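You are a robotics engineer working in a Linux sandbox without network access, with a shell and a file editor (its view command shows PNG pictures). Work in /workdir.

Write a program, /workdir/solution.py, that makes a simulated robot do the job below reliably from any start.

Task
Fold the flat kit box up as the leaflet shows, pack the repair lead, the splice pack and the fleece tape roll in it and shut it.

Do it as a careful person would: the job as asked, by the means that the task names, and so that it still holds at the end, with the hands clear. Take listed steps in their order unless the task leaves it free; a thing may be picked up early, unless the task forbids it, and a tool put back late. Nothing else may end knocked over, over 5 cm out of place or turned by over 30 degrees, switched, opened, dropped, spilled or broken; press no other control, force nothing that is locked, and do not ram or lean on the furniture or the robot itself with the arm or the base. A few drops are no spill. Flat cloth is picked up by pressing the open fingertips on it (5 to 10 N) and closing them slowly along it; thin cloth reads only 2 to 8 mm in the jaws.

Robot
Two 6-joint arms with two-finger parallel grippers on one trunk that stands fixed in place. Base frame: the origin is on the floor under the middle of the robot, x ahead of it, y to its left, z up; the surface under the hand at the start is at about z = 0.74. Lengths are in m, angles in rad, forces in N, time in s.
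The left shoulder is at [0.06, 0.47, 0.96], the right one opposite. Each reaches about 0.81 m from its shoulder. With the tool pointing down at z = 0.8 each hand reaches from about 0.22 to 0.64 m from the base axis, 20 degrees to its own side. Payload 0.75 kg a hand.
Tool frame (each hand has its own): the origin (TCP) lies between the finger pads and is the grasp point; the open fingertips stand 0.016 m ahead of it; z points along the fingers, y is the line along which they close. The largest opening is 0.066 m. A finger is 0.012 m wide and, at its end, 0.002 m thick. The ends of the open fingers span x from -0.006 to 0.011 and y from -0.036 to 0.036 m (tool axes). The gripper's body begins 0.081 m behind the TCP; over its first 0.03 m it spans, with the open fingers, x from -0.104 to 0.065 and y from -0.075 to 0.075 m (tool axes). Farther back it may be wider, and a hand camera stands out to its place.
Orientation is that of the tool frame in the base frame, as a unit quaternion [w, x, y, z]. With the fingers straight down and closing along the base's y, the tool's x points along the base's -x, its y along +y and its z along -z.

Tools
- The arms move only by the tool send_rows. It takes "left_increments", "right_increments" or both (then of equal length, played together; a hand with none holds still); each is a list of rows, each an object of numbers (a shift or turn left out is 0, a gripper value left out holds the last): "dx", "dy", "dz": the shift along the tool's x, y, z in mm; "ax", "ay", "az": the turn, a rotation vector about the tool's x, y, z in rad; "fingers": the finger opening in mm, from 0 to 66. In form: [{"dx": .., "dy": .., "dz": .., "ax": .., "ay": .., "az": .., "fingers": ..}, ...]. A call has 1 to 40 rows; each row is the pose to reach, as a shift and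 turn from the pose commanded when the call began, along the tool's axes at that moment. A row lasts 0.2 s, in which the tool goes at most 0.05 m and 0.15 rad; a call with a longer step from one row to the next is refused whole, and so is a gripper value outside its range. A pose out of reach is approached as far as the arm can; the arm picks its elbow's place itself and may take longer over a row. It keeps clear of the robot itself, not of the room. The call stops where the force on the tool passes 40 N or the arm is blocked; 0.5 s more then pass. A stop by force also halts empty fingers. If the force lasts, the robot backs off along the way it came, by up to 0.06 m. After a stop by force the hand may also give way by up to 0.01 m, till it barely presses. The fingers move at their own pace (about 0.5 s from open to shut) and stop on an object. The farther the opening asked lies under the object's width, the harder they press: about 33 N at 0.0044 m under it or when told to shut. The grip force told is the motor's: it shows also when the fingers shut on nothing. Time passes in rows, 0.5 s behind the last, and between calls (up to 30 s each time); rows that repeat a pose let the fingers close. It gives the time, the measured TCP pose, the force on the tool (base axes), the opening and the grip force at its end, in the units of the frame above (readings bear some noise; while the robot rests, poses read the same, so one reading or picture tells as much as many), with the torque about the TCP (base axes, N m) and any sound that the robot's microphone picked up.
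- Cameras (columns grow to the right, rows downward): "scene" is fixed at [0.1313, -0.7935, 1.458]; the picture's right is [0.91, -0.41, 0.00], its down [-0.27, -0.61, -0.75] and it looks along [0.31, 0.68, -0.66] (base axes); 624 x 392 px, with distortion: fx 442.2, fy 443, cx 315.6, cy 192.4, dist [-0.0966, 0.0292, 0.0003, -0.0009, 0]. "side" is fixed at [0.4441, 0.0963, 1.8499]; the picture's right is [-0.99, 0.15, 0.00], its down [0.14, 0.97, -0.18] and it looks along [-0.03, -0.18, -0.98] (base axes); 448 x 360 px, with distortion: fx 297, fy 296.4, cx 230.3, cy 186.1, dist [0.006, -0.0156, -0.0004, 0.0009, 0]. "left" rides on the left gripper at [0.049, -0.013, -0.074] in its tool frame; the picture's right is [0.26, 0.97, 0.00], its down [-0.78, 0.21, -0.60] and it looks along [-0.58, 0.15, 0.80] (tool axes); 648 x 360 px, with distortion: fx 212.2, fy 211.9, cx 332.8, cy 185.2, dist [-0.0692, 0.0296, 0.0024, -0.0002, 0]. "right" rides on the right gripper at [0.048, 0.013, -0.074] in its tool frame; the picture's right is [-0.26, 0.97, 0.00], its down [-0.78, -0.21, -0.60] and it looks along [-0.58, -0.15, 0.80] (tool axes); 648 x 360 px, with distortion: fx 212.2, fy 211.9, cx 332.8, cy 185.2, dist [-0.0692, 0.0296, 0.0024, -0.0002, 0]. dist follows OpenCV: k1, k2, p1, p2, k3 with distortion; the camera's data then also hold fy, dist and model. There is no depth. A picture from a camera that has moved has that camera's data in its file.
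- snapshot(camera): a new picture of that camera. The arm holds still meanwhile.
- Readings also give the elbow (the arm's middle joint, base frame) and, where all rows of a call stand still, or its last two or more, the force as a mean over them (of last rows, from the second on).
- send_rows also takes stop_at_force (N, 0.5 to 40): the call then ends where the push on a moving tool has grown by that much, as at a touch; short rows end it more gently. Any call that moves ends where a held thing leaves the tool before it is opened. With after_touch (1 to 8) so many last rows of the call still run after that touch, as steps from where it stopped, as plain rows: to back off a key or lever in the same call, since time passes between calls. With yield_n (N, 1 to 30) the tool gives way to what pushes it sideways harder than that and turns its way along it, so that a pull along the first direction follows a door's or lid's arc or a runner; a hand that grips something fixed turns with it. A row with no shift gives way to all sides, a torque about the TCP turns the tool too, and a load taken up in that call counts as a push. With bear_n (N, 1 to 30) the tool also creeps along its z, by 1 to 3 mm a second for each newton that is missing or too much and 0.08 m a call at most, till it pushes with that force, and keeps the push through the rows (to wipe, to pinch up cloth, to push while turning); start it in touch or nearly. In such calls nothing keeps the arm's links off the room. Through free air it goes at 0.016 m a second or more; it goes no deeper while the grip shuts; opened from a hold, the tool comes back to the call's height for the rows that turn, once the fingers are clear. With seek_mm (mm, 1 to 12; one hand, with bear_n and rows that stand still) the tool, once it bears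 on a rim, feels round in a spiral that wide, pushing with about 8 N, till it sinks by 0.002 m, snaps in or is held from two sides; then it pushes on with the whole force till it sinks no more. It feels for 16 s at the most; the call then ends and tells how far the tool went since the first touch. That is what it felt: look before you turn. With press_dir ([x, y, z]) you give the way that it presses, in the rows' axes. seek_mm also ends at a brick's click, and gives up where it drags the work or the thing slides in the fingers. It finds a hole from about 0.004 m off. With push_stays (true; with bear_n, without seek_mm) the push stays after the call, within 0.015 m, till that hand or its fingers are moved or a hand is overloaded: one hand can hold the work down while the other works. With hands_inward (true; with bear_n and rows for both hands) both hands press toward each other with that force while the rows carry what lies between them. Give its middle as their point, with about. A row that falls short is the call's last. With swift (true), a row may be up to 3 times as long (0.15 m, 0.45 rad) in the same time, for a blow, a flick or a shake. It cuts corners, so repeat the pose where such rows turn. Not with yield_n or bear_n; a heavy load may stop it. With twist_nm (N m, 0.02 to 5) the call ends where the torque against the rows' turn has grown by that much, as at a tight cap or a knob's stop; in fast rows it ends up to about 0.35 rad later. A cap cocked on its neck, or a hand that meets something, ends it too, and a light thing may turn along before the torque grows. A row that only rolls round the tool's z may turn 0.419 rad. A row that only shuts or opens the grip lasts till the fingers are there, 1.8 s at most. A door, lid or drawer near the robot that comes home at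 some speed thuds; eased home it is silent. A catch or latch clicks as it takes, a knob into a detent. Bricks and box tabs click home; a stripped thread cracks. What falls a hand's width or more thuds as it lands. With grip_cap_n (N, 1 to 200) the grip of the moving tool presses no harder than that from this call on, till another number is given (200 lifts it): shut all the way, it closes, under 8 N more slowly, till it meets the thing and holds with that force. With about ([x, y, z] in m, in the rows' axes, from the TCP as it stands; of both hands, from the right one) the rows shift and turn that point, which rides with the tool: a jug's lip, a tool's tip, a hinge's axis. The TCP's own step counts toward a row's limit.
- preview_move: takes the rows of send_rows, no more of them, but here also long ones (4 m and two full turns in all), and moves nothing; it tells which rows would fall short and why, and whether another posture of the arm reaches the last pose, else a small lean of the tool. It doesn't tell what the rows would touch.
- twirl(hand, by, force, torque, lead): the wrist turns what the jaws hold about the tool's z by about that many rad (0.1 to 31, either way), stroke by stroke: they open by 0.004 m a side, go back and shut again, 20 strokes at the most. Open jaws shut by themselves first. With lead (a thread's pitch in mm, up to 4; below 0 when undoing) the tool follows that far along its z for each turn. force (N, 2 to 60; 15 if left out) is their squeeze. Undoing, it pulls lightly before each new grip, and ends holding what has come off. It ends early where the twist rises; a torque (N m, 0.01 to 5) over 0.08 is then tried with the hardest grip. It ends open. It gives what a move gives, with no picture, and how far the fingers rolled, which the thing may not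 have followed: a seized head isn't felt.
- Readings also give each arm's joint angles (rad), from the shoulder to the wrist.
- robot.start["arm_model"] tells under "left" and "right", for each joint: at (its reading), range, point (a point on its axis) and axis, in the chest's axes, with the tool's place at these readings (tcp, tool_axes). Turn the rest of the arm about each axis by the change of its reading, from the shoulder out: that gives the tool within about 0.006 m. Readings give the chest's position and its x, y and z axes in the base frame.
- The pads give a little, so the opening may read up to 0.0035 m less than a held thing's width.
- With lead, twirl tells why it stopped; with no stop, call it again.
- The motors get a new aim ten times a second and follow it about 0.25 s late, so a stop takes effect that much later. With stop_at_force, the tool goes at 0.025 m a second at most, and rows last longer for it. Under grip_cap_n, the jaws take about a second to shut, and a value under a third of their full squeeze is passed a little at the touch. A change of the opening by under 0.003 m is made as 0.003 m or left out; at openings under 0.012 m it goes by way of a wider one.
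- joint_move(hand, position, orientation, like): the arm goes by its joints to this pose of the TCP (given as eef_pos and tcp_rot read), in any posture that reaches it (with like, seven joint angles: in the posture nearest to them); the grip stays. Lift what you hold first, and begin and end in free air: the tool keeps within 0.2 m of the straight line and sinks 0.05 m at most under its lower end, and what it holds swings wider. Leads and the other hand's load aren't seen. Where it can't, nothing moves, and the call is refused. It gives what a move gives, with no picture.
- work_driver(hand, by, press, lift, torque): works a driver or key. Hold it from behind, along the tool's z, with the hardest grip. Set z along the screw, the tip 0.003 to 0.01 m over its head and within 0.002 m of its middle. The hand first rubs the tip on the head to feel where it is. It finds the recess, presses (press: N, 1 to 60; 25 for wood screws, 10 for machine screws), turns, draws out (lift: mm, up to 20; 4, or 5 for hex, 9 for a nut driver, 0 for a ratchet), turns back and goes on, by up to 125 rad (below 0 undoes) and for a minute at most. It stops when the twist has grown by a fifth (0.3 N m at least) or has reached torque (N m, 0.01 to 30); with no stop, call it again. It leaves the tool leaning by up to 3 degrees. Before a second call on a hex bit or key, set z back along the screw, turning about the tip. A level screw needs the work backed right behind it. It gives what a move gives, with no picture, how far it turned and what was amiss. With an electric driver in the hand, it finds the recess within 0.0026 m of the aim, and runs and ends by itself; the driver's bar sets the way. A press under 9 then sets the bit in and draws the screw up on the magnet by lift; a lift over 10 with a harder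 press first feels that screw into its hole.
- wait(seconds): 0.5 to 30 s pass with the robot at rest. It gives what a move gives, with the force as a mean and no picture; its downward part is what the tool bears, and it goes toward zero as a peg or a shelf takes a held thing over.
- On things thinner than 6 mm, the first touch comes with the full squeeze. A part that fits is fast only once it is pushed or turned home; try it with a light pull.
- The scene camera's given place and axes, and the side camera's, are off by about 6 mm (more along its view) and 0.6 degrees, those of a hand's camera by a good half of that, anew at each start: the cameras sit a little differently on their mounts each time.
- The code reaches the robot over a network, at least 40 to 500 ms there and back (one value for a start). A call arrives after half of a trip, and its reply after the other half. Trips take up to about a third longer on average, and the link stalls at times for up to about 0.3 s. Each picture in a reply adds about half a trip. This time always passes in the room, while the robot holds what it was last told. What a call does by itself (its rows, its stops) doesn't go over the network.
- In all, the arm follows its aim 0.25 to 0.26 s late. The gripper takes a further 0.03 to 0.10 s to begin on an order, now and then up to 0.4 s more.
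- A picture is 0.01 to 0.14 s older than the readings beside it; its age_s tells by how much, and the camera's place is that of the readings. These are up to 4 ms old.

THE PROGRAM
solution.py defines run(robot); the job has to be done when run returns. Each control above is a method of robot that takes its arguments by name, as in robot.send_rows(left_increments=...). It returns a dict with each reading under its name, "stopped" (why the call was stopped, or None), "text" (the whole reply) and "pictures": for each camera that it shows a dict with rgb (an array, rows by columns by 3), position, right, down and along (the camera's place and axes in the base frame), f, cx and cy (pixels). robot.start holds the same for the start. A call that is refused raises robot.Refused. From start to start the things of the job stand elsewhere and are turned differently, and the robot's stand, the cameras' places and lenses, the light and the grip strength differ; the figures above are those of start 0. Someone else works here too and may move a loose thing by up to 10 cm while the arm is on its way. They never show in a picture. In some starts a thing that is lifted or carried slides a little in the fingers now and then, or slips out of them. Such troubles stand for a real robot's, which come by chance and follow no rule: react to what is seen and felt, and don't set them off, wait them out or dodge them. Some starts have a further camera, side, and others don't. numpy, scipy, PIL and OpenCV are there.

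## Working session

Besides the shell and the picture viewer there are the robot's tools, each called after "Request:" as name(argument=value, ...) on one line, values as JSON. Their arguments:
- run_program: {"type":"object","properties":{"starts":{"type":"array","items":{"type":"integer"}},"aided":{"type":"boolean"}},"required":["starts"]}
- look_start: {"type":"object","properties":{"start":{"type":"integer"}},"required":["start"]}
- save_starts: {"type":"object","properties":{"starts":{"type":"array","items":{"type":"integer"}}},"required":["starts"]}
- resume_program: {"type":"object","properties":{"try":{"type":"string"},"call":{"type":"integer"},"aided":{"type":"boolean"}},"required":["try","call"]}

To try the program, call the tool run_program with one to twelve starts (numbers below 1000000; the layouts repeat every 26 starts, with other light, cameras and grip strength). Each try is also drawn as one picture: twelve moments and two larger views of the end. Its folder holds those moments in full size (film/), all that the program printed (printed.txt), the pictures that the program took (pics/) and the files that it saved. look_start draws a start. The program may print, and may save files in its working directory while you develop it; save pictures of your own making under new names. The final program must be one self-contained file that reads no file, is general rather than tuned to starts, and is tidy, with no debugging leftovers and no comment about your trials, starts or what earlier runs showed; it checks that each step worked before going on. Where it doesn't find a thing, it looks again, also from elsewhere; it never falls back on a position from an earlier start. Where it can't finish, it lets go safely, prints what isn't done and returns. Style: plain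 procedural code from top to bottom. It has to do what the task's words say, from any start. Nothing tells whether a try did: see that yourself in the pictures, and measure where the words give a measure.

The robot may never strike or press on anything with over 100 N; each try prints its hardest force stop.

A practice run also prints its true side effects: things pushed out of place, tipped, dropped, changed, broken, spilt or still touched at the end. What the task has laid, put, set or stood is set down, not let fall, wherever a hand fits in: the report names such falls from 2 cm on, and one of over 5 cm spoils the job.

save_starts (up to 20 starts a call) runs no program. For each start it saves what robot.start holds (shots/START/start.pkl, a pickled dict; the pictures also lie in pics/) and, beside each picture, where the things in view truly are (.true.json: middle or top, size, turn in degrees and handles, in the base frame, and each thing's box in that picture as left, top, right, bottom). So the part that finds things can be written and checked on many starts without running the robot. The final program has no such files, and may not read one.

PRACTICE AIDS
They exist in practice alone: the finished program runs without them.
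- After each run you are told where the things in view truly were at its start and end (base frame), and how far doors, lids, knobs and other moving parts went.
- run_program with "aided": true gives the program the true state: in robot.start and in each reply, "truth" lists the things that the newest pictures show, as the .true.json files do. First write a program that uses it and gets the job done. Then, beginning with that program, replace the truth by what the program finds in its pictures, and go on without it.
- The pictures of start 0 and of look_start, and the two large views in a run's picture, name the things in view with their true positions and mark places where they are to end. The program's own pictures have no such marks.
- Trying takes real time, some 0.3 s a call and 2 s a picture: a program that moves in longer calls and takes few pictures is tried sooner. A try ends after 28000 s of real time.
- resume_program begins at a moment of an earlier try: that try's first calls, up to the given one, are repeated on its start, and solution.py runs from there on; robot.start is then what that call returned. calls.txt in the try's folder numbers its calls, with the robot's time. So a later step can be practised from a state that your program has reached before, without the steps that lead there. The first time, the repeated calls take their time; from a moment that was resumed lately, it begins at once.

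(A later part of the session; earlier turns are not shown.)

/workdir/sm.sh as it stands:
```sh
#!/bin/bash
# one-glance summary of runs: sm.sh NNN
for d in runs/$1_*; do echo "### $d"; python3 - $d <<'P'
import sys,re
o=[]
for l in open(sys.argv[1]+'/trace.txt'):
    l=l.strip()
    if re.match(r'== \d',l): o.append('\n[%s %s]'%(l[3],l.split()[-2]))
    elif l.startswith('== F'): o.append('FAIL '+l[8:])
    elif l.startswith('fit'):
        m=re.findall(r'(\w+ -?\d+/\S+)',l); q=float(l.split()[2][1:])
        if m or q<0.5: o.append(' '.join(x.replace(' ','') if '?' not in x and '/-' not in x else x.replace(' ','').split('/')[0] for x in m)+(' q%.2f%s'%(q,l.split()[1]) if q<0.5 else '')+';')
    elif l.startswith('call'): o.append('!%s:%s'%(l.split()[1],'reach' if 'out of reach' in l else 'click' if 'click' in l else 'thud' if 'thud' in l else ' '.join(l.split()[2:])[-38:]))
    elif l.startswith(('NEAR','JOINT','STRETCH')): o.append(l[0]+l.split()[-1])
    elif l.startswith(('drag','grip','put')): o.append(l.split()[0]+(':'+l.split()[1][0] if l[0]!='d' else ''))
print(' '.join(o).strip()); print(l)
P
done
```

Request:
run_program(starts=[8,10,20,1,2,4], aided=true)

```text
start 8: the program ran to its end; ended at 1015 s after 581 calls; force stops 0; side effects: none; picture: runs/090_start8/film.png
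truly, at the start (base frame, m): flat kit box middle [0.457, -0.111, 0.741], turned 36.0 degrees; repair lead middle [0.344, 0.404, 0.75], turned 124.0 degrees; flat kit box inside top [0.456, -0.11, 0.743], turned 36.0 degrees; splice pack middle [0.474, 0.462, 0.751], turned -110.0 degrees; fleece tape roll middle [0.457, -0.417, 0.749], turned 39.0 degrees; flat kit box left back ear middle [0.282, -0.084, 0.741], turned to 0.0 degrees (shut 90.0, open 0.0); flat kit box left side middle [0.356, -0.186, 0.741], turned to 0.0 degrees (shut 90.0, open 0.0); flat kit box back wall middle [0.382, -0.01, 0.741], turned to -0.0 degrees (shut 90.0, open 0.0); flat kit box right lid wing middle [0.403, 0.159, 0.741], turned to 0.0 degrees (shut 90.0, open 0.0); flat kit box lid flap middle [0.243, 0.181, 0.741], turned to 0.0 degrees (shut 90.0, open 0.0); flat kit box lid middle [0.311, 0.087, 0.741], turned to -0.0 degrees (shut 90.0, open 0.0); flat kit box left lid wing middle [0.216, 0.021, 0.741], turned to 0.0 degrees (shut 90.0, open 0.0); flat kit box left front ear middle [0.431, -0.288, 0.741], turned to 0.0 degrees (shut 90.0, open 0.0); flat kit box front wall middle [0.531, -0.213, 0.741], turned to -0.0 degrees (shut 90.0, open 0.0); flat kit box right back ear middle [0.484, 0.064, 0.741], turned to 0.0 degrees (shut 90.0, open 0.0); flat kit box right side middle [0.558, -0.037, 0.741], turned to 0.0 degrees (shut 90.0, open 0.0)
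truly, at the end (base frame, m): flat kit box middle [0.401, 0.002, 0.741], turned 0.0 degrees; repair lead middle [0.358, 0.008, 0.753], turned 90.0 degrees; flat kit box inside top [0.401, 0.004, 0.743], turned 0.0 degrees; splice pack middle [0.44, 0.05, 0.754], turned 91.0 degrees; fleece tape roll middle [0.439, -0.047, 0.752], turned 121.0 degrees; flat kit box wall top middle [0.402, -0.097, 0.79], turned to 84.1 degrees (shut 90.0, open 0.0); flat kit box back wall middle [0.4, 0.105, 0.766], turned to 87.5 degrees (shut 90.0, open 0.0); flat kit box front wall middle [0.402, -0.1, 0.766], turned to 89.4 degrees (shut 90.0, open 0.0); flat kit box right back ear middle [0.475, 0.101, 0.766], turned to 89.5 degrees (shut 90.0, open 0.0); flat kit box inner wall middle [0.402, -0.093, 0.767], turned to 95.0 degrees (shut 90.0, open 0.0); flat kit box right front ear middle [0.474, -0.096, 0.766], turned to 89.6 degrees (shut 90.0, open 0.0); flat kit box left back ear middle [0.326, 0.1, 0.765], turned to 89.5 degrees (shut 90.0, open 0.0); flat kit box lid flap middle [0.402, -0.088, 0.763], turned to 85.3 degrees (shut 90.0, open 0.0); flat kit box left front ear middle [0.33, -0.097, 0.765], turned to 89.6 degrees (shut 90.0, open 0.0); harness clip middle [0.779, -0.496, 0.752], turned -20.0 degrees
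truly, parts that move: flat kit box left back ear turns from 90 (shut) to 0 (open) degrees: 0 at the start, -24.1 to 155.2 on the way, 89.5 at the end; flat kit box left side turns from 90 (shut) to 0 (open) degrees: 0 at the start, 0 to 144.8 on the way, 90.7 at the end; flat kit box back wall turns from 90 (shut) to 0 (open) degrees: -0 at the start, -0.6 to 90.6 on the way, 87.5 at the end; flat kit box right lid wing turns from 90 (shut) to 0 (open) degrees: 0 at the start, 0 to 156.5 on the way, 92.2 at the end; flat kit box lid flap turns from 90 (shut) to 0 (open) degrees: 0 at the start, -7.5 to 104.7 on the way, 85.3 at the end; flat kit box lid turns from 90 (shut) to 0 (open) degrees: -0 at the start, -3.3 to 94.5 on the way, 94.4 at the end; flat kit box left lid wing turns from 90 (shut) to 0 (open) degrees: 0 at the start, 0 to 158.1 on the way, 94.3 at the end; flat kit box left front ear turns from 90 (shut) to 0 (open) degrees: 0 at the start, -24.1 to 139.7 on the way, 89.6 at the end
0#16 1#74 2#217 3#282 4#349 5#385 6#466 7#533 8#574 t1015 stops 0

start 10: the program ran to its end; ended at 1088 s after 602 calls; force stops 2, the hardest at 40 N; side effects: none; picture: runs/090_start10/film.png
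truly, at the start (base frame, m): flat kit box middle [0.495, -0.048, 0.741], turned 5.0 degrees; repair lead middle [0.441, 0.443, 0.75], turned -164.0 degrees; flat kit box inside top [0.495, -0.046, 0.743], turned 5.0 degrees; splice pack middle [0.644, 0.406, 0.751], turned 166.0 degrees; fleece tape roll middle [0.535, -0.428, 0.749], turned -154.0 degrees; flat kit box left lid wing middle [0.36, 0.192, 0.741], turned to 0.0 degrees (shut 90.0, open 0.0); flat kit box left front ear middle [0.38, -0.185, 0.741], turned to -0.0 degrees (shut 90.0, open 0.0); flat kit box left side middle [0.37, -0.058, 0.741], turned to 0.0 degrees (shut 90.0, open 0.0); flat kit box lid middle [0.476, 0.197, 0.741], turned to 0.0 degrees (shut 90.0, open 0.0); flat kit box lid flap middle [0.467, 0.313, 0.741], turned to 0.0 degrees (shut 90.0, open 0.0); flat kit box left back ear middle [0.36, 0.067, 0.741], turned to 0.0 degrees (shut 90.0, open 0.0); flat kit box back wall middle [0.485, 0.077, 0.741], turned to -0.0 degrees (shut 90.0, open 0.0); flat kit box front wall middle [0.505, -0.173, 0.741], turned to -0.0 degrees (shut 90.0, open 0.0); flat kit box wall top middle [0.507, -0.201, 0.741], turned to -0.0 degrees (shut 90.0, open 0.0); flat kit box inner wall middle [0.509, -0.228, 0.741], turned to 0.0 degrees (shut 90.0, open 0.0); flat kit box right lid wing middle [0.591, 0.21, 0.741], turned to 0.0 degrees (shut 90.0, open 0.0)
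truly, at the end (base frame, m): flat kit box middle [0.41, 0.001, 0.741], turned 0.0 degrees; repair lead middle [0.367, 0.004, 0.753], turned 90.0 degrees; splice pack middle [0.452, 0.041, 0.754], turned -89.0 degrees; fleece tape roll middle [0.449, -0.039, 0.752], turned -69.0 degrees; flat kit box wall top middle [0.41, -0.098, 0.79], turned to 83.5 degrees (shut 90.0, open 0.0); flat kit box back wall middle [0.41, 0.104, 0.766], turned to 87.6 degrees (shut 90.0, open 0.0); flat kit box front wall middle [0.41, -0.101, 0.766], turned to 89.4 degrees (shut 90.0, open 0.0); flat kit box right back ear middle [0.485, 0.099, 0.765], turned to 89.4 degrees (shut 90.0, open 0.0); flat kit box inner wall middle [0.41, -0.094, 0.767], turned to 95.6 degrees (shut 90.0, open 0.0); flat kit box right front ear middle [0.483, -0.097, 0.765], turned to 89.6 degrees (shut 90.0, open 0.0); flat kit box left back ear middle [0.336, 0.099, 0.765], turned to 89.5 degrees (shut 90.0, open 0.0); flat kit box lid flap middle [0.41, -0.089, 0.763], turned to 85.4 degrees (shut 90.0, open 0.0); flat kit box left front ear middle [0.338, -0.098, 0.765], turned to 89.6 degrees (shut 90.0, open 0.0)
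truly, parts that move: flat kit box left lid wing turns from 90 (shut) to 0 (open) degrees: 0 at the start, -0.1 to 157.3 on the way, 93.8 at the end; flat kit box left front ear turns from 90 (shut) to 0 (open) degrees: -0 at the start, -29.7 to 139.1 on the way, 89.6 at the end; flat kit box left side turns from 90 (shut) to 0 (open) degrees: 0 at the start, 0 to 147.1 on the way, 90.4 at the end; flat kit box lid turns from 90 (shut) to 0 (open) degrees: 0 at the start, -3.4 to 94.5 on the way, 94.4 at the end; flat kit box lid flap turns from 90 (shut) to 0 (open) degrees: 0 at the start, -8.2 to 129.8 on the way, 85.4 at the end; flat kit box left back ear turns from 90 (shut) to 0 (open) degrees: 0 at the start, -29.6 to 156.2 on the way, 89.5 at the end; flat kit box back wall turns from 90 (shut) to 0 (open) degrees: -0 at the start, -0.9 to 90.6 on the way, 87.6 at the end; flat kit box front wall turns from 90 (shut) to 0 (open) degrees: -0 at the start, -0.1 to 90.6 on the way, 89.4 at the end
0#16 1#63 2#218 3#283 4#346 5#382 6#488 7#555 8#595 t1088 stops 2

start 20: the program ran to its end; ended at 987 s after 565 calls; force stops 0; side effects: none; picture: runs/090_start20/film.png
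truly, at the start (base frame, m): flat kit box middle [0.457, -0.03, 0.741], turned 15.0 degrees; repair lead middle [0.386, 0.474, 0.75], turned 90.0 degrees; flat kit box inside top [0.457, -0.028, 0.743], turned 15.0 degrees; splice pack middle [0.588, 0.538, 0.751], turned 83.0 degrees; fleece tape roll middle [0.549, -0.311, 0.749], turned 19.0 degrees; flat kit box left front ear middle [0.368, -0.185, 0.741], turned to -0.0 degrees (shut 90.0, open 0.0); flat kit box left side middle [0.335, -0.062, 0.741], turned to 0.0 degrees (shut 90.0, open 0.0); flat kit box front wall middle [0.489, -0.151, 0.741], turned to -0.0 degrees (shut 90.0, open 0.0); flat kit box wall top middle [0.496, -0.178, 0.741], turned to -0.0 degrees (shut 90.0, open 0.0); flat kit box inner wall middle [0.503, -0.204, 0.741], turned to 0.0 degrees (shut 90.0, open 0.0); flat kit box left back ear middle [0.304, 0.06, 0.741], turned to 0.0 degrees (shut 90.0, open 0.0); flat kit box right front ear middle [0.611, -0.121, 0.741], turned to -0.0 degrees (shut 90.0, open 0.0); flat kit box back wall middle [0.425, 0.092, 0.741], turned to -0.0 degrees (shut 90.0, open 0.0); flat kit box right side middle [0.579, 0.002, 0.741], turned to 0.0 degrees (shut 90.0, open 0.0); flat kit box lid middle [0.394, 0.209, 0.741], turned to -0.0 degrees (shut 90.0, open 0.0); flat kit box lid flap middle [0.365, 0.321, 0.741], turned to 0.0 degrees (shut 90.0, open 0.0)
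truly, at the end (base frame, m): flat kit box middle [0.397, -0.006, 0.741], turned 0.0 degrees; repair lead middle [0.356, -0.005, 0.753], turned -89.0 degrees; flat kit box inside top [0.397, -0.004, 0.743], turned 0.0 degrees; splice pack middle [0.437, 0.036, 0.754], turned -90.0 degrees; fleece tape roll middle [0.439, -0.05, 0.752], turned 78.0 degrees; flat kit box wall top middle [0.397, -0.104, 0.79], turned to 83.8 degrees (shut 90.0, open 0.0); flat kit box front wall middle [0.397, -0.108, 0.766], turned to 89.4 degrees (shut 90.0, open 0.0); flat kit box inner wall middle [0.397, -0.1, 0.767], turned to 95.3 degrees (shut 90.0, open 0.0); flat kit box right front ear middle [0.469, -0.104, 0.766], turned to 89.6 degrees (shut 90.0, open 0.0); flat kit box lid flap middle [0.397, -0.096, 0.763], turned to 85.3 degrees (shut 90.0, open 0.0); flat kit box back wall middle [0.397, 0.097, 0.766], turned to 87.5 degrees (shut 90.0, open 0.0); flat kit box left front ear middle [0.325, -0.104, 0.765], turned to 89.6 degrees (shut 90.0, open 0.0); flat kit box right back ear middle [0.472, 0.093, 0.766], turned to 89.4 degrees (shut 90.0, open 0.0); flat kit box left back ear middle [0.323, 0.093, 0.765], turned to 89.5 degrees (shut 90.0, open 0.0)
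truly, parts that move: flat kit box left front ear turns from 90 (shut) to 0 (open) degrees: -0 at the start, -27.9 to 142.7 on the way, 89.6 at the end; flat kit box left side turns from 90 (shut) to 0 (open) degrees: 0 at the start, 0 to 146.5 on the way, 90.7 at the end; flat kit box front wall turns from 90 (shut) to 0 (open) degrees: -0 at the start, -0.1 to 90.6 on the way, 89.4 at the end; flat kit box wall top turns from 90 (shut) to 0 (open) degrees: -0 at the start, -0 to 98.2 on the way, 83.8 at the end; flat kit box inner wall turns from 90 (shut) to 0 (open) degrees: 0 at the start, 0 to 109.4 on the way, 95.3 at the end; flat kit box left back ear turns from 90 (shut) to 0 (open) degrees: 0 at the start, -27.9 to 155 on the way, 89.5 at the end; flat kit box right front ear turns from 90 (shut) to 0 (open) degrees: -0 at the start, -33.7 to 143.1 on the way, 89.6 at the end; flat kit box back wall turns from 90 (shut) to 0 (open) degrees: -0 at the start, -0.9 to 90.6 on the way, 87.5 at the end
0#16 1#75 2#205 3#270 4#347 5#372 6#451 7#518 8#558 t987 stops 0

start 1: the program ran to its end; ended at 1012 s after 578 calls; force stops 1, the hardest at 40 N; side effects: none; picture: runs/090_start1/film.png
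truly, at the start (base frame, m): flat kit box middle [0.447, 0.064, 0.741], turned 170.0 degrees; repair lead middle [0.434, 0.308, 0.75], turned -168.0 degrees; flat kit box inside top [0.447, 0.062, 0.743], turned 170.0 degrees; splice pack middle [0.662, 0.283, 0.751], turned -5.0 degrees; fleece tape roll middle [0.374, -0.411, 0.749], turned -35.0 degrees; flat kit box right back ear middle [0.301, -0.036, 0.741], turned to 0.0 degrees (shut 90.0, open 0.0); flat kit box back wall middle [0.425, -0.06, 0.741], turned to -0.0 degrees (shut 90.0, open 0.0); flat kit box right lid wing middle [0.288, -0.16, 0.741], turned to 0.0 degrees (shut 90.0, open 0.0); flat kit box lid middle [0.403, -0.178, 0.741], turned to 0.0 degrees (shut 90.0, open 0.0); flat kit box right front ear middle [0.347, 0.212, 0.741], turned to -0.0 degrees (shut 90.0, open 0.0); flat kit box right side middle [0.324, 0.087, 0.741], turned to 0.0 degrees (shut 90.0, open 0.0); flat kit box front wall middle [0.47, 0.188, 0.741], turned to -0.0 degrees (shut 90.0, open 0.0); flat kit box wall top middle [0.475, 0.215, 0.741], turned to -0.0 degrees (shut 90.0, open 0.0); flat kit box inner wall middle [0.48, 0.241, 0.741], turned to 0.0 degrees (shut 90.0, open 0.0); flat kit box left back ear middle [0.548, -0.082, 0.741], turned to 0.0 degrees (shut 90.0, open 0.0); flat kit box left lid wing middle [0.516, -0.202, 0.741], turned to 0.0 degrees (shut 90.0, open 0.0)
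truly, at the end (base frame, m): flat kit box middle [0.408, -0.002, 0.741], turned -180.0 degrees; repair lead middle [0.37, -0.004, 0.753], turned 91.0 degrees; flat kit box inside top [0.408, -0.004, 0.743], turned -180.0 degrees; splice pack middle [0.452, 0.036, 0.754], turned -89.0 degrees; fleece tape roll middle [0.447, -0.055, 0.752], turned 45.0 degrees; flat kit box wall top middle [0.408, 0.097, 0.79], turned to 83.8 degrees (shut 90.0, open 0.0); flat kit box back wall middle [0.408, -0.105, 0.766], turned to 87.5 degrees (shut 90.0, open 0.0); flat kit box front wall middle [0.408, 0.1, 0.766], turned to 89.4 degrees (shut 90.0, open 0.0); flat kit box inner wall middle [0.408, 0.093, 0.767], turned to 95.3 degrees (shut 90.0, open 0.0); flat kit box left back ear middle [0.483, -0.1, 0.766], turned to 89.4 degrees (shut 90.0, open 0.0); flat kit box left front ear middle [0.48, 0.097, 0.766], turned to 89.6 degrees (shut 90.0, open 0.0); flat kit box right back ear middle [0.334, -0.1, 0.765], turned to 89.5 degrees (shut 90.0, open 0.0); flat kit box lid flap middle [0.408, 0.088, 0.763], turned to 85.3 degrees (shut 90.0, open 0.0); flat kit box right front ear middle [0.336, 0.096, 0.765], turned to 89.6 degrees (shut 90.0, open 0.0)
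truly, parts that move: flat kit box right back ear turns from 90 (shut) to 0 (open) degrees: 0 at the start, -27.9 to 156 on the way, 89.5 at the end; flat kit box back wall turns from 90 (shut) to 0 (open) degrees: -0 at the start, -0.1 to 90.6 on the way, 87.5 at the end; flat kit box right lid wing turns from 90 (shut) to 0 (open) degrees: 0 at the start, 0 to 157.4 on the way, 92.8 at the end; flat kit box lid turns from 90 (shut) to 0 (open) degrees: 0 at the start, -4 to 94.4 on the way, 94.4 at the end; flat kit box right front ear turns from 90 (shut) to 0 (open) degrees: -0 at the start, -27.9 to 141.9 on the way, 89.6 at the end; flat kit box right side turns from 90 (shut) to 0 (open) degrees: 0 at the start, 0 to 146.3 on the way, 90.9 at the end; flat kit box front wall turns from 90 (shut) to 0 (open) degrees: -0 at the start, -0 to 90.6 on the way, 89.4 at the end; flat kit box wall top turns from 90 (shut) to 0 (open) degrees: -0 at the start, -0.1 to 98.3 on the way, 83.8 at the end
0#16 1#74 2#213 3#278 4#345 5#381 6#462 7#529 8#571 t1011 stops 1

start 2: the program ran to its end; ended at 1149 s after 594 calls; force stops 0; side effects: none; picture: runs/090_start2/film.png
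truly, at the start (base frame, m): flat kit box middle [0.433, 0.074, 0.741], turned 149.0 degrees; repair lead middle [0.427, 0.407, 0.75], turned -69.0 degrees; flat kit box inside top [0.432, 0.072, 0.743], turned 149.0 degrees; splice pack middle [0.662, 0.346, 0.751], turned 88.0 degrees; fleece tape roll middle [0.498, -0.409, 0.749], turned -33.0 degrees; flat kit box back wall middle [0.368, -0.034, 0.741], turned to -0.0 degrees (shut 90.0, open 0.0); flat kit box lid middle [0.305, -0.137, 0.741], turned to 0.0 degrees (shut 90.0, open 0.0); flat kit box left back ear middle [0.475, -0.098, 0.741], turned to 0.0 degrees (shut 90.0, open 0.0); flat kit box right back ear middle [0.261, 0.031, 0.741], turned to 0.0 degrees (shut 90.0, open 0.0); flat kit box left lid wing middle [0.403, -0.2, 0.741], turned to 0.0 degrees (shut 90.0, open 0.0); flat kit box right lid wing middle [0.204, -0.08, 0.741], turned to 0.0 degrees (shut 90.0, open 0.0); flat kit box lid flap middle [0.245, -0.236, 0.741], turned to 0.0 degrees (shut 90.0, open 0.0); flat kit box left side middle [0.54, 0.009, 0.741], turned to 0.0 degrees (shut 90.0, open 0.0); flat kit box right side middle [0.325, 0.139, 0.741], turned to 0.0 degrees (shut 90.0, open 0.0); flat kit box right front ear middle [0.391, 0.248, 0.741], turned to -0.0 degrees (shut 90.0, open 0.0); flat kit box front wall middle [0.498, 0.181, 0.741], turned to -0.0 degrees (shut 90.0, open 0.0)
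truly, at the end (base frame, m): flat kit box middle [0.399, 0.011, 0.741], turned 180.0 degrees; repair lead middle [0.36, 0.01, 0.753], turned 89.0 degrees; splice pack middle [0.438, 0.045, 0.754], turned -90.0 degrees; fleece tape roll middle [0.442, -0.041, 0.752], turned 47.0 degrees; flat kit box wall top middle [0.399, 0.109, 0.79], turned to 82.8 degrees (shut 90.0, open 0.0); flat kit box front wall middle [0.399, 0.113, 0.766], turned to 89.5 degrees (shut 90.0, open 0.0); flat kit box inner wall middle [0.399, 0.105, 0.767], turned to 96.3 degrees (shut 90.0, open 0.0); flat kit box left front ear middle [0.471, 0.109, 0.765], turned to 89.6 degrees (shut 90.0, open 0.0); flat kit box lid flap middle [0.399, 0.101, 0.763], turned to 85.3 degrees (shut 90.0, open 0.0); flat kit box right front ear middle [0.327, 0.109, 0.765], turned to 89.6 degrees (shut 90.0, open 0.0); flat kit box back wall middle [0.399, -0.092, 0.766], turned to 87.5 degrees (shut 90.0, open 0.0); flat kit box left back ear middle [0.473, -0.088, 0.765], turned to 89.5 degrees (shut 90.0, open 0.0); flat kit box right back ear middle [0.324, -0.088, 0.765], turned to 89.4 degrees (shut 90.0, open 0.0)
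truly, parts that move: flat kit box back wall turns from 90 (shut) to 0 (open) degrees: -0 at the start, -0.2 to 90.6 on the way, 87.5 at the end; flat kit box lid turns from 90 (shut) to 0 (open) degrees: 0 at the start, -3.5 to 94.5 on the way, 94.4 at the end; flat kit box left back ear turns from 90 (shut) to 0 (open) degrees: 0 at the start, -72.6 to 159.9 on the way, 89.5 at the end; flat kit box right back ear turns from 90 (shut) to 0 (open) degrees: 0 at the start, -23.2 to 155.5 on the way, 89.4 at the end; flat kit box left lid wing turns from 90 (shut) to 0 (open) degrees: 0 at the start, -0.9 to 155.4 on the way, 87.9 at the end; flat kit box right lid wing turns from 90 (shut) to 0 (open) degrees: 0 at the start, 0 to 156.5 on the way, 93.1 at the end; flat kit box lid flap turns from 90 (shut) to 0 (open) degrees: 0 at the start, -6.8 to 116.9 on the way, 85.3 at the end; flat kit box left side turns from 90 (shut) to 0 (open) degrees: 0 at the start, 0 to 159.1 on the way, 90.5 at the end
0#16 1#79 2#230 3#295 4#366 5#402 6#481 7#548 8#587 t1148 stops 0

start 4: the program ran to its end; ended at 1266 s after 711 calls; force stops 1, the hardest at 40 N; side effects: none; picture: runs/090_start4/film.png
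truly, at the start (base frame, m): flat kit box middle [0.429, 0.088, 0.741], turned 178.0 degrees; repair lead middle [0.377, 0.385, 0.75], turned 107.0 degrees; flat kit box inside top [0.429, 0.086, 0.743], turned 178.0 degrees; splice pack middle [0.652, 0.447, 0.751], turned -143.0 degrees; fleece tape roll middle [0.464, -0.412, 0.749], turned -22.0 degrees; flat kit box right back ear middle [0.3, -0.033, 0.741], turned to 0.0 degrees (shut 90.0, open 0.0); flat kit box back wall middle [0.425, -0.038, 0.741], turned to -0.0 degrees (shut 90.0, open 0.0); flat kit box right lid wing middle [0.305, -0.158, 0.741], turned to 0.0 degrees (shut 90.0, open 0.0); flat kit box lid middle [0.421, -0.158, 0.741], turned to 0.0 degrees (shut 90.0, open 0.0); flat kit box right side middle [0.303, 0.092, 0.741], turned to 0.0 degrees (shut 90.0, open 0.0); flat kit box inner wall middle [0.435, 0.268, 0.741], turned to 0.0 degrees (shut 90.0, open 0.0); flat kit box wall top middle [0.434, 0.241, 0.741], turned to -0.0 degrees (shut 90.0, open 0.0); flat kit box left back ear middle [0.551, -0.041, 0.741], turned to 0.0 degrees (shut 90.0, open 0.0); flat kit box left lid wing middle [0.537, -0.165, 0.741], turned to 0.0 degrees (shut 90.0, open 0.0); flat kit box front wall middle [0.433, 0.214, 0.741], turned to -0.0 degrees (shut 90.0, open 0.0); flat kit box lid flap middle [0.418, -0.274, 0.741], turned to 0.0 degrees (shut 90.0, open 0.0)
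truly, at the end (base frame, m): flat kit box middle [0.403, 0.007, 0.741], turned 180.0 degrees; repair lead middle [0.362, 0.003, 0.753], turned -90.0 degrees; flat kit box inside top [0.403, 0.005, 0.743], turned 180.0 degrees; splice pack middle [0.445, 0.052, 0.754], turned 90.0 degrees; fleece tape roll middle [0.442, -0.04, 0.752], turned 61.0 degrees; flat kit box wall top middle [0.403, 0.105, 0.79], turned to 82.9 degrees (shut 90.0, open 0.0); flat kit box front wall middle [0.403, 0.109, 0.766], turned to 89.4 degrees (shut 90.0, open 0.0); flat kit box inner wall middle [0.403, 0.102, 0.767], turned to 96.1 degrees (shut 90.0, open 0.0); flat kit box left front ear middle [0.476, 0.105, 0.765], turned to 89.6 degrees (shut 90.0, open 0.0); flat kit box back wall middle [0.403, -0.096, 0.766], turned to 87.7 degrees (shut 90.0, open 0.0); flat kit box lid flap middle [0.403, 0.097, 0.763], turned to 85.6 degrees (shut 90.0, open 0.0); flat kit box right front ear middle [0.331, 0.105, 0.765], turned to 89.6 degrees (shut 90.0, open 0.0); flat kit box left back ear middle [0.478, -0.091, 0.765], turned to 90.6 degrees (shut 90.0, open 0.0); flat kit box right back ear middle [0.329, -0.091, 0.765], turned to 90.9 degrees (shut 90.0, open 0.0); harness clip middle [0.779, -0.496, 0.752], turned -20.0 degrees
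truly, parts that move: flat kit box right back ear turns from 90 (shut) to 0 (open) degrees: 0 at the start, -21.5 to 157.5 on the way, 90.9 at the end; flat kit box back wall turns from 90 (shut) to 0 (open) degrees: -0 at the start, -0.5 to 90.6 on the way, 87.7 at the end; flat kit box right lid wing turns from 90 (shut) to 0 (open) degrees: 0 at the start, -0.4 to 157.5 on the way, 94.1 at the end; flat kit box lid turns from 90 (shut) to 0 (open) degrees: 0 at the start, -3.1 to 94.3 on the way, 94.2 at the end; flat kit box right side turns from 90 (shut) to 0 (open) degrees: 0 at the start, 0 to 143.8 on the way, 90.1 at the end; flat kit box inner wall turns from 90 (shut) to 0 (open) degrees: 0 at the start, 0 to 110.2 on the way, 96.1 at the end; flat kit box wall top turns from 90 (shut) to 0 (open) degrees: -0 at the start, -0 to 98.5 on the way, 82.9 at the end; flat kit box left back ear turns from 90 (shut) to 0 (open) degrees: 0 at the start, -69.6 to 159.5 on the way, 90.6 at the end
0#16 1#81 2#245 3#310 4#383 5#419 6#516 7#583 8#704 t1266 stops 1
```

```bash
cd /workdir && ls && ./sm.sh 090 2>&1 | cut -c1-260 | head -150
```

```text
__pycache__
an1.py
an10.py
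an11.py
an2.py
an3.py
an4.py
an5.py
an6.py
an7.py
an8.py
an9.py
an_b.py
an_carve.py
an_d.py
an_e.py
an_f.py
an_i.py
an_j.py
an_j2.py
an_j3.py
an_k.py
an_l.py
an_lay.py
an_lay2.py
an_m.py
an_p.py
an_q.py
an_r.py
an_s.py
an_t.py
an_u.py
an_w.py
an_x.py
an_y.py
an_z.py
b.sh
clean_066.py
clean_074.py
clean_077.py
geo0.py
jt.py
keep_055.py
mk.py
pics
psheet.py
rect0.py
runs
sheet.py
shots
sm.sh
solution.py
src
src_068
src_074
src_077
start0
tk.sh
tr.sh
tw.sh
v
### runs/090_start1
[0 #0] 
[1 #16] grip:r put:r drag 
[2 #74] nesi13; !121:ed in row 6 (left hand): force at 40 N nesi16; nesi88/87 nefrea-14 nebaea-10; N161 fasi25; fasi89/89 fafrea-20 fabaea-20; 
[3 #213] nesi81/80 fasi82/82 nefrea86/84 fafrea87/86; nesi87 fasi90 nebaea85/92 fabaea88/94; 
[4 #278] fr40/40; !337:click 
[5 #345] ba35 li0; 
[6 #381] ba35/36 fawi2; ba33/34 fawi81; ba33/35 fawi89; ba33/35 newi2; ba31/32 newi81; ba32/34 newi94; ba33/34 fl-1; ba32/33 fl56/61; ba35 li-5; 
[7 #462] grip:r put:r grip:s put:s grip:f put:f 
[8 #529] ba34 li-4; ba85/88 li92/94;
== end Fbe=89 Ffe=90 Nbe=90 Nfe=90 bw=88 flap=85 fw=89 in=95 top=84 |408 -2 741 -180 t0
### runs/090_start10
[0 #0] 
[1 #16] grip:s put:s 
[2 #63] !89:d in row 1 (right hand): force at 40 N nesi11; !127:d in row 6 (right hand): force at 40 N nesi18; nesi90/88 nefrea-15 nebaea-14; fasi20; fasi93/92 fafrea-33 fabaea-31; 
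[3 #218] nesi85 fasi84/83 nefrea79/83 fafrea87/89; nesi91 fasi93/92 nebaea92/92 fabaea92/95; 
[4 #283] fr41/40; !338:click 
[5 #346] ba35 li0; 
[6 #382] ba36/36 fawi0; ba34/36 fawi82; ba36/37 fawi84; ba36/37 fawi85; ba37/38 fawi89; ba35/36 newi0; ba34/36 newi84; ba36/37 newi94; ba35/36 fl0; ba35/35 fl59/60; ba37 li-7; 
[7 #488] grip:r  q0.49#500; put:r grip:s put:s grip:f put:f 
[8 #555] ba37 li-6; ba87/88 li91/94;
== end Fbe=89 Ffe=90 Nbe=90 Nfe=90 bw=88 flap=85 fw=89 in=96 top=84 |410 1 741 0 t0
### runs/090_start2
[0 #0] 
[1 #16] drag 
[2 #79] nesi11; nesi21; nesi85/86 nefrea-10 nebaea-9; fasi23; N222 fasi95/94 fafrea-41 fabaea-38; 
[3 #230] nesi84 fasi87/85 nefrea84/83 fafrea92/88; nesi87 fasi93/92 nebaea85/93 fabaea88/95; 
[4 #295] fr42/40; !358:click 
[5 #366] ba36 li-1; 
[6 #402] ba36/36 fawi-1; ba33/36 fawi81; ba34/36 fawi89; ba34/35 newi2; ba34/34 newi84; ba33/35 newi95; ba34/35 fl-1; ba34/34 fl56/60; ba37 li-6; 
[7 #481] grip:r put:r grip:s put:s grip:f put:f 
[8 #548] ba37 li-6; ba85/88 li93/94;
== end Fbe=90 Ffe=90 Nbe=89 Nfe=90 bw=88 flap=85 fw=90 in=96 top=83 |399 11 741 180 t0
### runs/090_start20
[0 #0] 
[1 #16] grip:f put:f 
[2 #75] nesi19; nesi88/87 nefrea-14 nebaea-14; fasi19; fasi89/88 fafrea-16 fabaea-15; 
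[3 #205] nesi81 fasi82/81 nefrea80/84 fafrea84/85; nesi88 fasi89 nebaea91/92 fabaea92/93; 
[4 #270] fr40/39; !339:click 
[5 #347] ba36 li-1; 
[6 #372] ba36/36 fawi0; ba33/34 fawi81; ba35/36 fawi94; ba34/35 newi0; ba34/34 newi83; ba33/35 newi90; ba34/35 fl-2; ba33/33 fl56/60; ba34 li-5; 
[7 #451] grip:r put:r grip:s put:s grip:f put:f 
[8 #518] ba34 li-5; ba84/88 li94/94;
== end Fbe=89 Ffe=90 Nbe=90 Nfe=90 bw=88 flap=85 fw=89 in=95 top=84 |397 -6 741 0 t0
### runs/090_start4
[0 #0] 
[1 #16] grip:r put:r grip:s put:s 
[2 #81] nesi11; !120:ed in row 3 (left hand): force at 40 N nesi9; nesi24; nesi85/86 nefrea-10 nebaea-9; fasi23; fasi94/93 fafrea-36 fabaea-34; 
[3 #245] nesi82 fasi85/83 nefrea84/84 fafrea90/88; nesi85 fasi93 nebaea87/94 fabaea88/95; 
[4 #310] fr41/39; !375:click 
[5 #383] ba38 li-3; 
[6 #419] ba38/36 fawi-2; ba35/35 fawi80; ba36/35 fawi87; ba38/36 fawi89; ba37/36 newi-2; ba35/34 newi84; ba36/35 newi95; ba35/34 fl-1; ba35/33 fl56/60; ba39 li-9; 
[7 #516] grip:r put:r grip:s put:s grip:f put:f 
[8 #583] ba38 li-9; ba40 li16/17; ba40 li14/17; ba42 fawi85; ba42 fawi90; ba41 newi94; ba40 fl37/40; ba40 fl55/59; ba39 li14/16; ba38 li14/16; ba84/88 li93/94;
== end Fbe=91 Ffe=90 Nbe=91 Nfe=90 bw=88 flap=86 fw=89 in=96 top=83 |403 7 741 180 t0
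### runs/090_start8
[0 #0] 
[1 #16] grip:r put:r 
[2 #74] nesi12; nesi26; nesi86 nefrea-10 nebaea-10; fasi22; fasi88/87 fafrea-14 fabaea-13; 
[3 #217] nesi83 fasi80/79 nefrea79/83 fafrea83/85; nesi87 fasi89 nebaea92/92 fabaea94/94; 
[4 #282] fr42/40; !341:click 
[5 #349] ba36 li0; 
[6 #385] ba36/36 fawi0; ba34/36 fawi81; ba34/36 fawi94; ba34/36 newi0; ba32/32 newi82; ba32/34 newi94; ba33/34 fl1; ba33/33 fl61/61; ba33 li-4; 
[7 #466] grip:r put:r grip:s put:s grip:f put:f 
[8 #533] ba32 li-3; ba82/88 li95/94;
== end Fbe=90 Ffe=90 Nbe=90 Nfe=90 bw=88 flap=85 fw=89 in=95 top=84 |401 2 741 0 t0
```

```bash
cd /workdir && wc -l src/*.py && cat src/lid.py
```

```text
   195 src/cal.py
   115 src/dev.py
    16 src/e1.py
    10 src/e10.py
    13 src/e11.py
    10 src/e12.py
    13 src/e13.py
    13 src/e14.py
    10 src/e15.py
    22 src/e16.py
    25 src/e17.py
    22 src/e18.py
    11 src/e19.py
    28 src/e2.py
    23 src/e20.py
    15 src/e21.py
    25 src/e22.py
     7 src/e23.py
     6 src/e24.py
     5 src/e25.py
     5 src/e26.py
     9 src/e27.py
     5 src/e28.py
    26 src/e29.py
    15 src/e3.py
    10 src/e30.py
     2 src/e31.py
    21 src/e32.py
     3 src/e33.py
    23 src/e4.py
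    28 src/e5.py
    35 src/e6.py
    28 src/e7.py
     9 src/e8.py
    15 src/e9.py
   384 src/fold.py
   243 src/fold_old.py
   251 src/fold_sweep.py
   111 src/geo.py
   189 src/job.py
    71 src/lib0.py
   241 src/lid.py
   211 src/lid_089.py
   205 src/lid_crimp.py
    99 src/lid_v1.py
   202 src/mot.py
    76 src/mot0.py
   265 src/pack.py
   106 src/see.py
    11 src/t1.py
    19 src/t2.py
    11 src/t3.py
    17 src/t4.py
    15 src/t5.py
     8 src/t6.py
   196 src/trk.py
    44 src/vis0.py
  3793 total


def lid_point(back, lid, r, inward=-1.5):
    """Where (b, z) a point lies that is r mm along the lid from its crease and so far inward of it."""
    t = np.radians([back, back + lid])
    return vec(101.5, 1.5) + vec(np.cos(t) @ [48.2, r] - inward * np.sin(t[1]), np.sin(t) @ [48.2, r] + inward * np.cos(t[1]))


def lid_pusher(point, lean):
    """The pose that puts both fingertips at (b, z), the hand reaching in from behind the lid."""
    return at(0, *point), tool(0, -lean, 90), 50


def front_grip(lean, width=0):
    return at(0, -98.2 - lean * 0.23, 13 + max(lean, 0) * 0.1), tool(0, lean, 180), width


def grip_front(h):
    travel({h: above(front_grip(0, 40), 65)})
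    land({h: front_grip(0, 40)}, (45, 20, 8))
    follow({h: [front_grip(0)] * 4}, grip_cap_n=200)
    note('front', h)
    return 6 < opening(h) < 13


def raise_lid(h):
    """Slips the fingers under the lid's end while the other hand tilts the box, and swings the lid and the back wall upright."""
    holder, start, r = other(h), lid_pusher((420, 35), 45), 160 + 40 * (W['fold']['flap'] < 30)
    travel({h: above(start, 40), holder: lookout(holder)}, 80)
    land({h: start}, (15,))
    if not grip_front(holder):
        return False
    move(holder, *front_grip(13), turn=0.04)
    move(h, *lid_pusher((r + 145, 30), 45), step=0.012)
    show('under', h, holder)
    follow({h: [lid_pusher(lid_point(18, 0, r + 5), 60)], holder: [front_grip(0)]}, step=0.008, turn=0.04)
    follow({h: [lid_pusher(lid_point(back, 0, r), 70) for back in (26, 34, 42)]}, step=0.015)
    show('lid', h, holder)
    follow({h: [lid_pusher(lid_point(back, 0, 160), 70) for back in (60, 70, 80, 90, 98)]}, step=0.015)
    show('lid', h, holder)
    pause(10)
    way_back = ((80, 160), (65, 160), (50, r), (35, r), (25, r + 5), (25, r + 100))
    follow({h: [lid_pusher(lid_point(back, 0, reach), 70) for back, reach in way_back]})
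    show('lid', h, holder)
    return True


def carry_box(h, goal):
    """Slides the box by its front wall."""
    steps = []
    for pose in np.linspace(W['box'], goal, 6)[1:]:
        W['box'] = pose
        steps.append(front_grip(0))
    follow({h: steps}, step=0.012)


# For the wings and the flap: where each is pinched and the way the fingers point there, on the flat blank (mm); the angle to
# which it is swung, the slope that the lid needs then and the box's turn, for the wrist's range; and the angle that is enough.
LID_FLAPS = {'far wing': dict(spot=(128, 312, 0), heading=(-0.32, -0.95, 0), top=140, slope=41, turn=0, enough=89),
             'near wing': dict(spot=(-128, 312, 0), heading=(0.32, -0.95, 0), top=140, slope=0, turn=0.32, enough=89),
             'flap': dict(spot=(0, 358, 0), heading=(0, -1, 0), top=105, slope=0, turn=0, enough=47)}


def lid_slope():
    return W['fold']['back'] + W['fold']['lid']


def pinch(name, angle, spot=None, lift=0):
    """The pose that holds a wing or the flap by its faces, when it stands at this angle and the lid is lifted by so many degrees."""
    turn, shift = (part[NAMES.index(name)] for part in frames(box_state({name: angle, 'back': W['fold']['back'] + lift})))
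    return turn @ (spot or LID_FLAPS[name]['spot']) + shift, aim(turn @ LID_FLAPS[name]['heading'], -turn[:, 0]), 0


def clamp(name, angle, width, off=0):
    """The pose that spans a wing's fold, one fingertip bearing the lid and the other on the wing's edge; or off mm out from there."""
    t = np.radians(angle)
    span = vec(-40.3 * np.cos(t) - 1.5 * np.sin(t) - 39, 40.3 * np.sin(t) - 1.5 * np.cos(t) + 1.5)
    tilt = max(np.arctan2(-span[0], span[1]) - 7 / np.linalg.norm(span), 0.17)
    across, inward = vec(-np.sin(tilt), np.cos(tilt)), vec(np.cos(tilt), np.sin(tilt))
    inset, height = vec(39, 10) + across * (span @ across) / 2 - inward * 6 - off * vec(0.5, 0.85)
    middle = pinch(name, 0, ((97 - inset) * PANELS[name][2][0], 305, height))[0]
    return middle, pinch(name, -np.degrees(tilt))[1], width


def drawn_back(pose, mm, width):
    return pose[0] - pose[1][:, 2] * mm / 1e3, pose[1], width


def reach_in(h, pose, width):
    """Brings the open fingers to a pose along their own direction."""
    follow({h: [above(drawn_back(pose, 80, width), 20), drawn_back(pose, 45, width)]}, 0.04, 0.14)
    correct(h)
    move(h, *pose[:2], step=0.012)
    correct(h)


def draw_out(h, width):
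    follow({h: [drawn_back(W['aim'][h], mm, width) for mm in (0, 0, 0, 80)]})


def bend_in(h, name):
    """Takes a wing or the flap of the raised lid between the fingers, and swings it over about its crease."""
    start, top, lift = W['fold'][name], LID_FLAPS[name]['top'], max(0, LID_FLAPS[name]['slope'] - lid_slope())
    reach_in(h, pinch(name, start), 60)
    follow({h: [pinch(name, start)] * 4}, grip_cap_n=200)
    show('pinch', h, other(h))
    if 1 < opening(h) < 5:
        follow({h: [pinch(name, angle, lift=part) for angle, part in np.linspace((start, 0), (top, lift), 16)]}, step=0.01)
        show('swing', h, other(h))
        pause(10)
        W['fold'][name] = top * 0.58
        follow({h: [pinch(name, angle, lift=part) for angle, part in np.linspace((top, lift), (top * 0.58, 0), 6)]}, step=0.01)
    draw_out(h, 30)


def crimp(h, name):
    """Squeezes a standing wing far over toward the lid, so that it springs back to a right angle."""
    start = W['fold'][name]
    reach_in(h, clamp(name, start, 66, 26), 66)
    follow({h: [clamp(name, start, 66)]}, step=0.006)
    follow({h: [clamp(name, start, 48)] * 4}, grip_cap_n=12)
    note('lock', h)
    follow({h: [clamp(name, angle, 19) for angle in np.linspace(start, 156, 16)]}, step=0.004, turn=0.06)
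    follow({h: [clamp(name, 156, 19)] * 4}, grip_cap_n=200)
    show('crimp', h, other(h))
    pause(10)
    W['fold'][name] = 93
    follow({h: [clamp(name, angle, 176 - angle) for angle in np.linspace(156, 110, 6)] + [clamp(name, 110, 66, 22)]}, step=0.008)
    draw_out(h, 66)


def view_lid(h, name):
    """Looks along the raised lid from beyond its end, and measures how a wing or the flap stands."""
    steep = max(0, lid_slope() - 35)
    follow({h: [(at(0, 320 - 4 * steep, 280 + steep / 2), tool(0, 6, 90), 66)]}, 0.04, 0.14)
    learn_lag(h)
    return look([h], {'back': (20, 60), name: (-10, 110)})


def turn_in(h, name):
    """Folds a wing or the flap in, while the other hand holds the box down by its front wall."""
    holder, enough = other(h), LID_FLAPS[name]['enough']
    carry_box(holder, station(PACKING) + [0, 0, SIGN[h] * LID_FLAPS[name]['turn']])
    bear(holder, -UP * 8)
    view_lid(h, name)
    for attempt in range(5):
        if W['fold'][name] < enough:
            (crimp if W['fold'][name] > 72 else bend_in)(h, name)
            view_lid(h, name)
    bear(holder, np.zeros(3))
    return W['fold'][name] >= enough


def straddle(gape, flap, r=26, slack=0):
    """The pose with one fingertip on the lid, which gapes by so many degrees, and the other r mm down its flap."""
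    t = np.radians(flap)
    upper = lid_point(90, 90 - gape, 171)
    lower = lid_point(90, 90 - gape, 193 + r * np.cos(t) + 1.5 * np.sin(t), r * np.sin(t) - 1.5 * np.cos(t))
    span = upper - lower
    return pusher(upper, np.degrees(np.arctan2(span[1], span[0])), np.linalg.norm(span) + slack)


def backstop(z, lean, width):
    """The pose that puts the outer fingertip against the front wall."""
    return by_finger(at(0, -104, z), tool(0, lean, 180), way(0, -1, 0), width)


def shut_lid(h):
    """Swings the lid over until its wings have entered the box, or back if one catches; the other hand keeps the box from sliding."""
    holder, bend = other(h), np.clip(W['fold']['lid'] - 10, 0, 30)
    start = lid_slope() - bend - 13
    follow({h: [above(lid_pusher(lid_point(start, bend, 290), 70), 40)]}, 0.04, 0.14)
    learn_lag(h)
    swing = [(start, bend, 260), *[(back, bend, 160) for back in np.linspace(start, 90, 5)]]
    follow({h: [lid_pusher(lid_point(*place), 70 - bend / 3) for place in swing]}, step=0.02)
    follow({h: [lid_pusher(lid_point(90, lid, 150), 70 - lid / 3) for lid in np.linspace(bend, 30, 4)]}, step=0.012)
    show('60', h, holder)
    stops = ((13, 0, 16), (25, 0, 24), (42, 0, 24), (42, 25, 24), (42, 48, 24), (42, 48, 0))
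    follow({holder: [backstop(*stop) for stop in stops]}, step=0.008)
    show('stop', h, holder)
    for lid in (38, 44, 50, 56, 62, 68):
        follow({h: [lid_pusher(lid_point(90, lid, 180 - lid), 70 - lid / 2.7)]}, step=0.008)
        show('lid %d' % lid, h)
        if lid > 45 and miss_by(h)[2] > 0.015:
            follow({h: [lid_pusher(lid_point(*place), 60) for place in [(90, 30, 150), *swing[::-1]]]}, step=0.02)
            W['fold'].update(back=45, lid=20)
            return False
    return True


def tuck(h):
    """Bends the flap in behind the front wall and presses the lid home, while the other hand backs the box."""
    backer = other(h)
    follow({h: [pusher((-170, 60), 40, 0), pusher((-165, 140), 20, 40), above(straddle(22, 62, slack=18), 40)]})
    learn_lag(h)
    follow({h: [above(straddle(22, 62, slack=18), 15), straddle(16, 62, slack=18)]}, step=0.008)
    show('on', h)
    stop = at(0, 103, 36), tool(0, -45, 90), 60
    follow({backer: [above(W['aim'][backer], 25), (at(0, 135, 95), stop[1], 60), (at(0, 135, 36), None, None)]})
    correct(backer)
    follow({backer: [(at(0, 106, 36), None, None)]}, step=0.006)
    show('stop', backer)
    for gape, flap, r in ((16, 62, 26), (16, 77, 26), (16, 92, 26), (15, 102, 26), (12, 102, 24), (9, 102, 19), (6, 100, 13)):
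        follow({h: [straddle(gape, flap, r)]}, step=0.004, turn=0.06, push={h: way(0, (flap - 62) / 5, 0)})
        show('tuck', h)
    follow({h: [pusher(lid_point(90, 84, 171), 10, 60)]}, step=0.004, turn=0.06, push={h: np.zeros(3)})
    show('off', h)
    if miss_by(h)[2] < 0.012:
        follow({h: [pusher(lid_point(90, 90, 171), 8, 60)]}, step=0.004, push={h: -UP * 8})
    show('home', h)
    pause(15)
    follow({backer: [(at(0, 135, 40), None, None)]})
    rise(HANDS, 120)
    show('free', h)


def fit_lid(pics):
    """Finds how the lid stands; gives the fit's quality, the box's pose and its creases."""
    options = []
    fit_box(pics, (), (20, 12, 7), ['back'])
    for back, flap in ((88, 87), (70, 65), (60, 65), (50, 65), (40, 65)):
        W['fold'].update(back=back, flap=flap)
        options.append((find_fold(pics, 'lid', 0, 96), dict(W['fold'])))
    W['fold'] = max(options, key=lambda option: option[0])[1]
    return fit_box(pics, ('back', 'lid'), (9, 6, 4, 3)), W['box'], dict(W['fold'])


def lid_is_shut():
    """Looks at the box from both ends, and notes how its lid stands."""
    travel({h: lookout(h, 0, 230) for h in HANDS}, 200)
    pics = [snap(h) for h in HANDS]
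    fits = [fit_lid(pics)]
    for back, lid, flap in ((88, 92, 87), (45, 20, 65)) if fits[0][0] < 0.55 else ():
        W['fold'].update(back=back, lid=lid, flap=flap)
        seek_box(pics)
        fits.append(fit_lid(pics))
    quality, W['box'], W['fold'] = max(fits, key=lambda fit: fit[0])
    note_fit(1, ('back', 'lid'))
    if any(spot(name, pics, W['box'][:2], (140, 140)) for name in ('repair lead', 'fleece tape roll')):
        W['fold'].update(back=40, lid=0, flap=65)
    return quality > 0.4 and W['fold']['back'] > 80 and lid_slope() > 176
```

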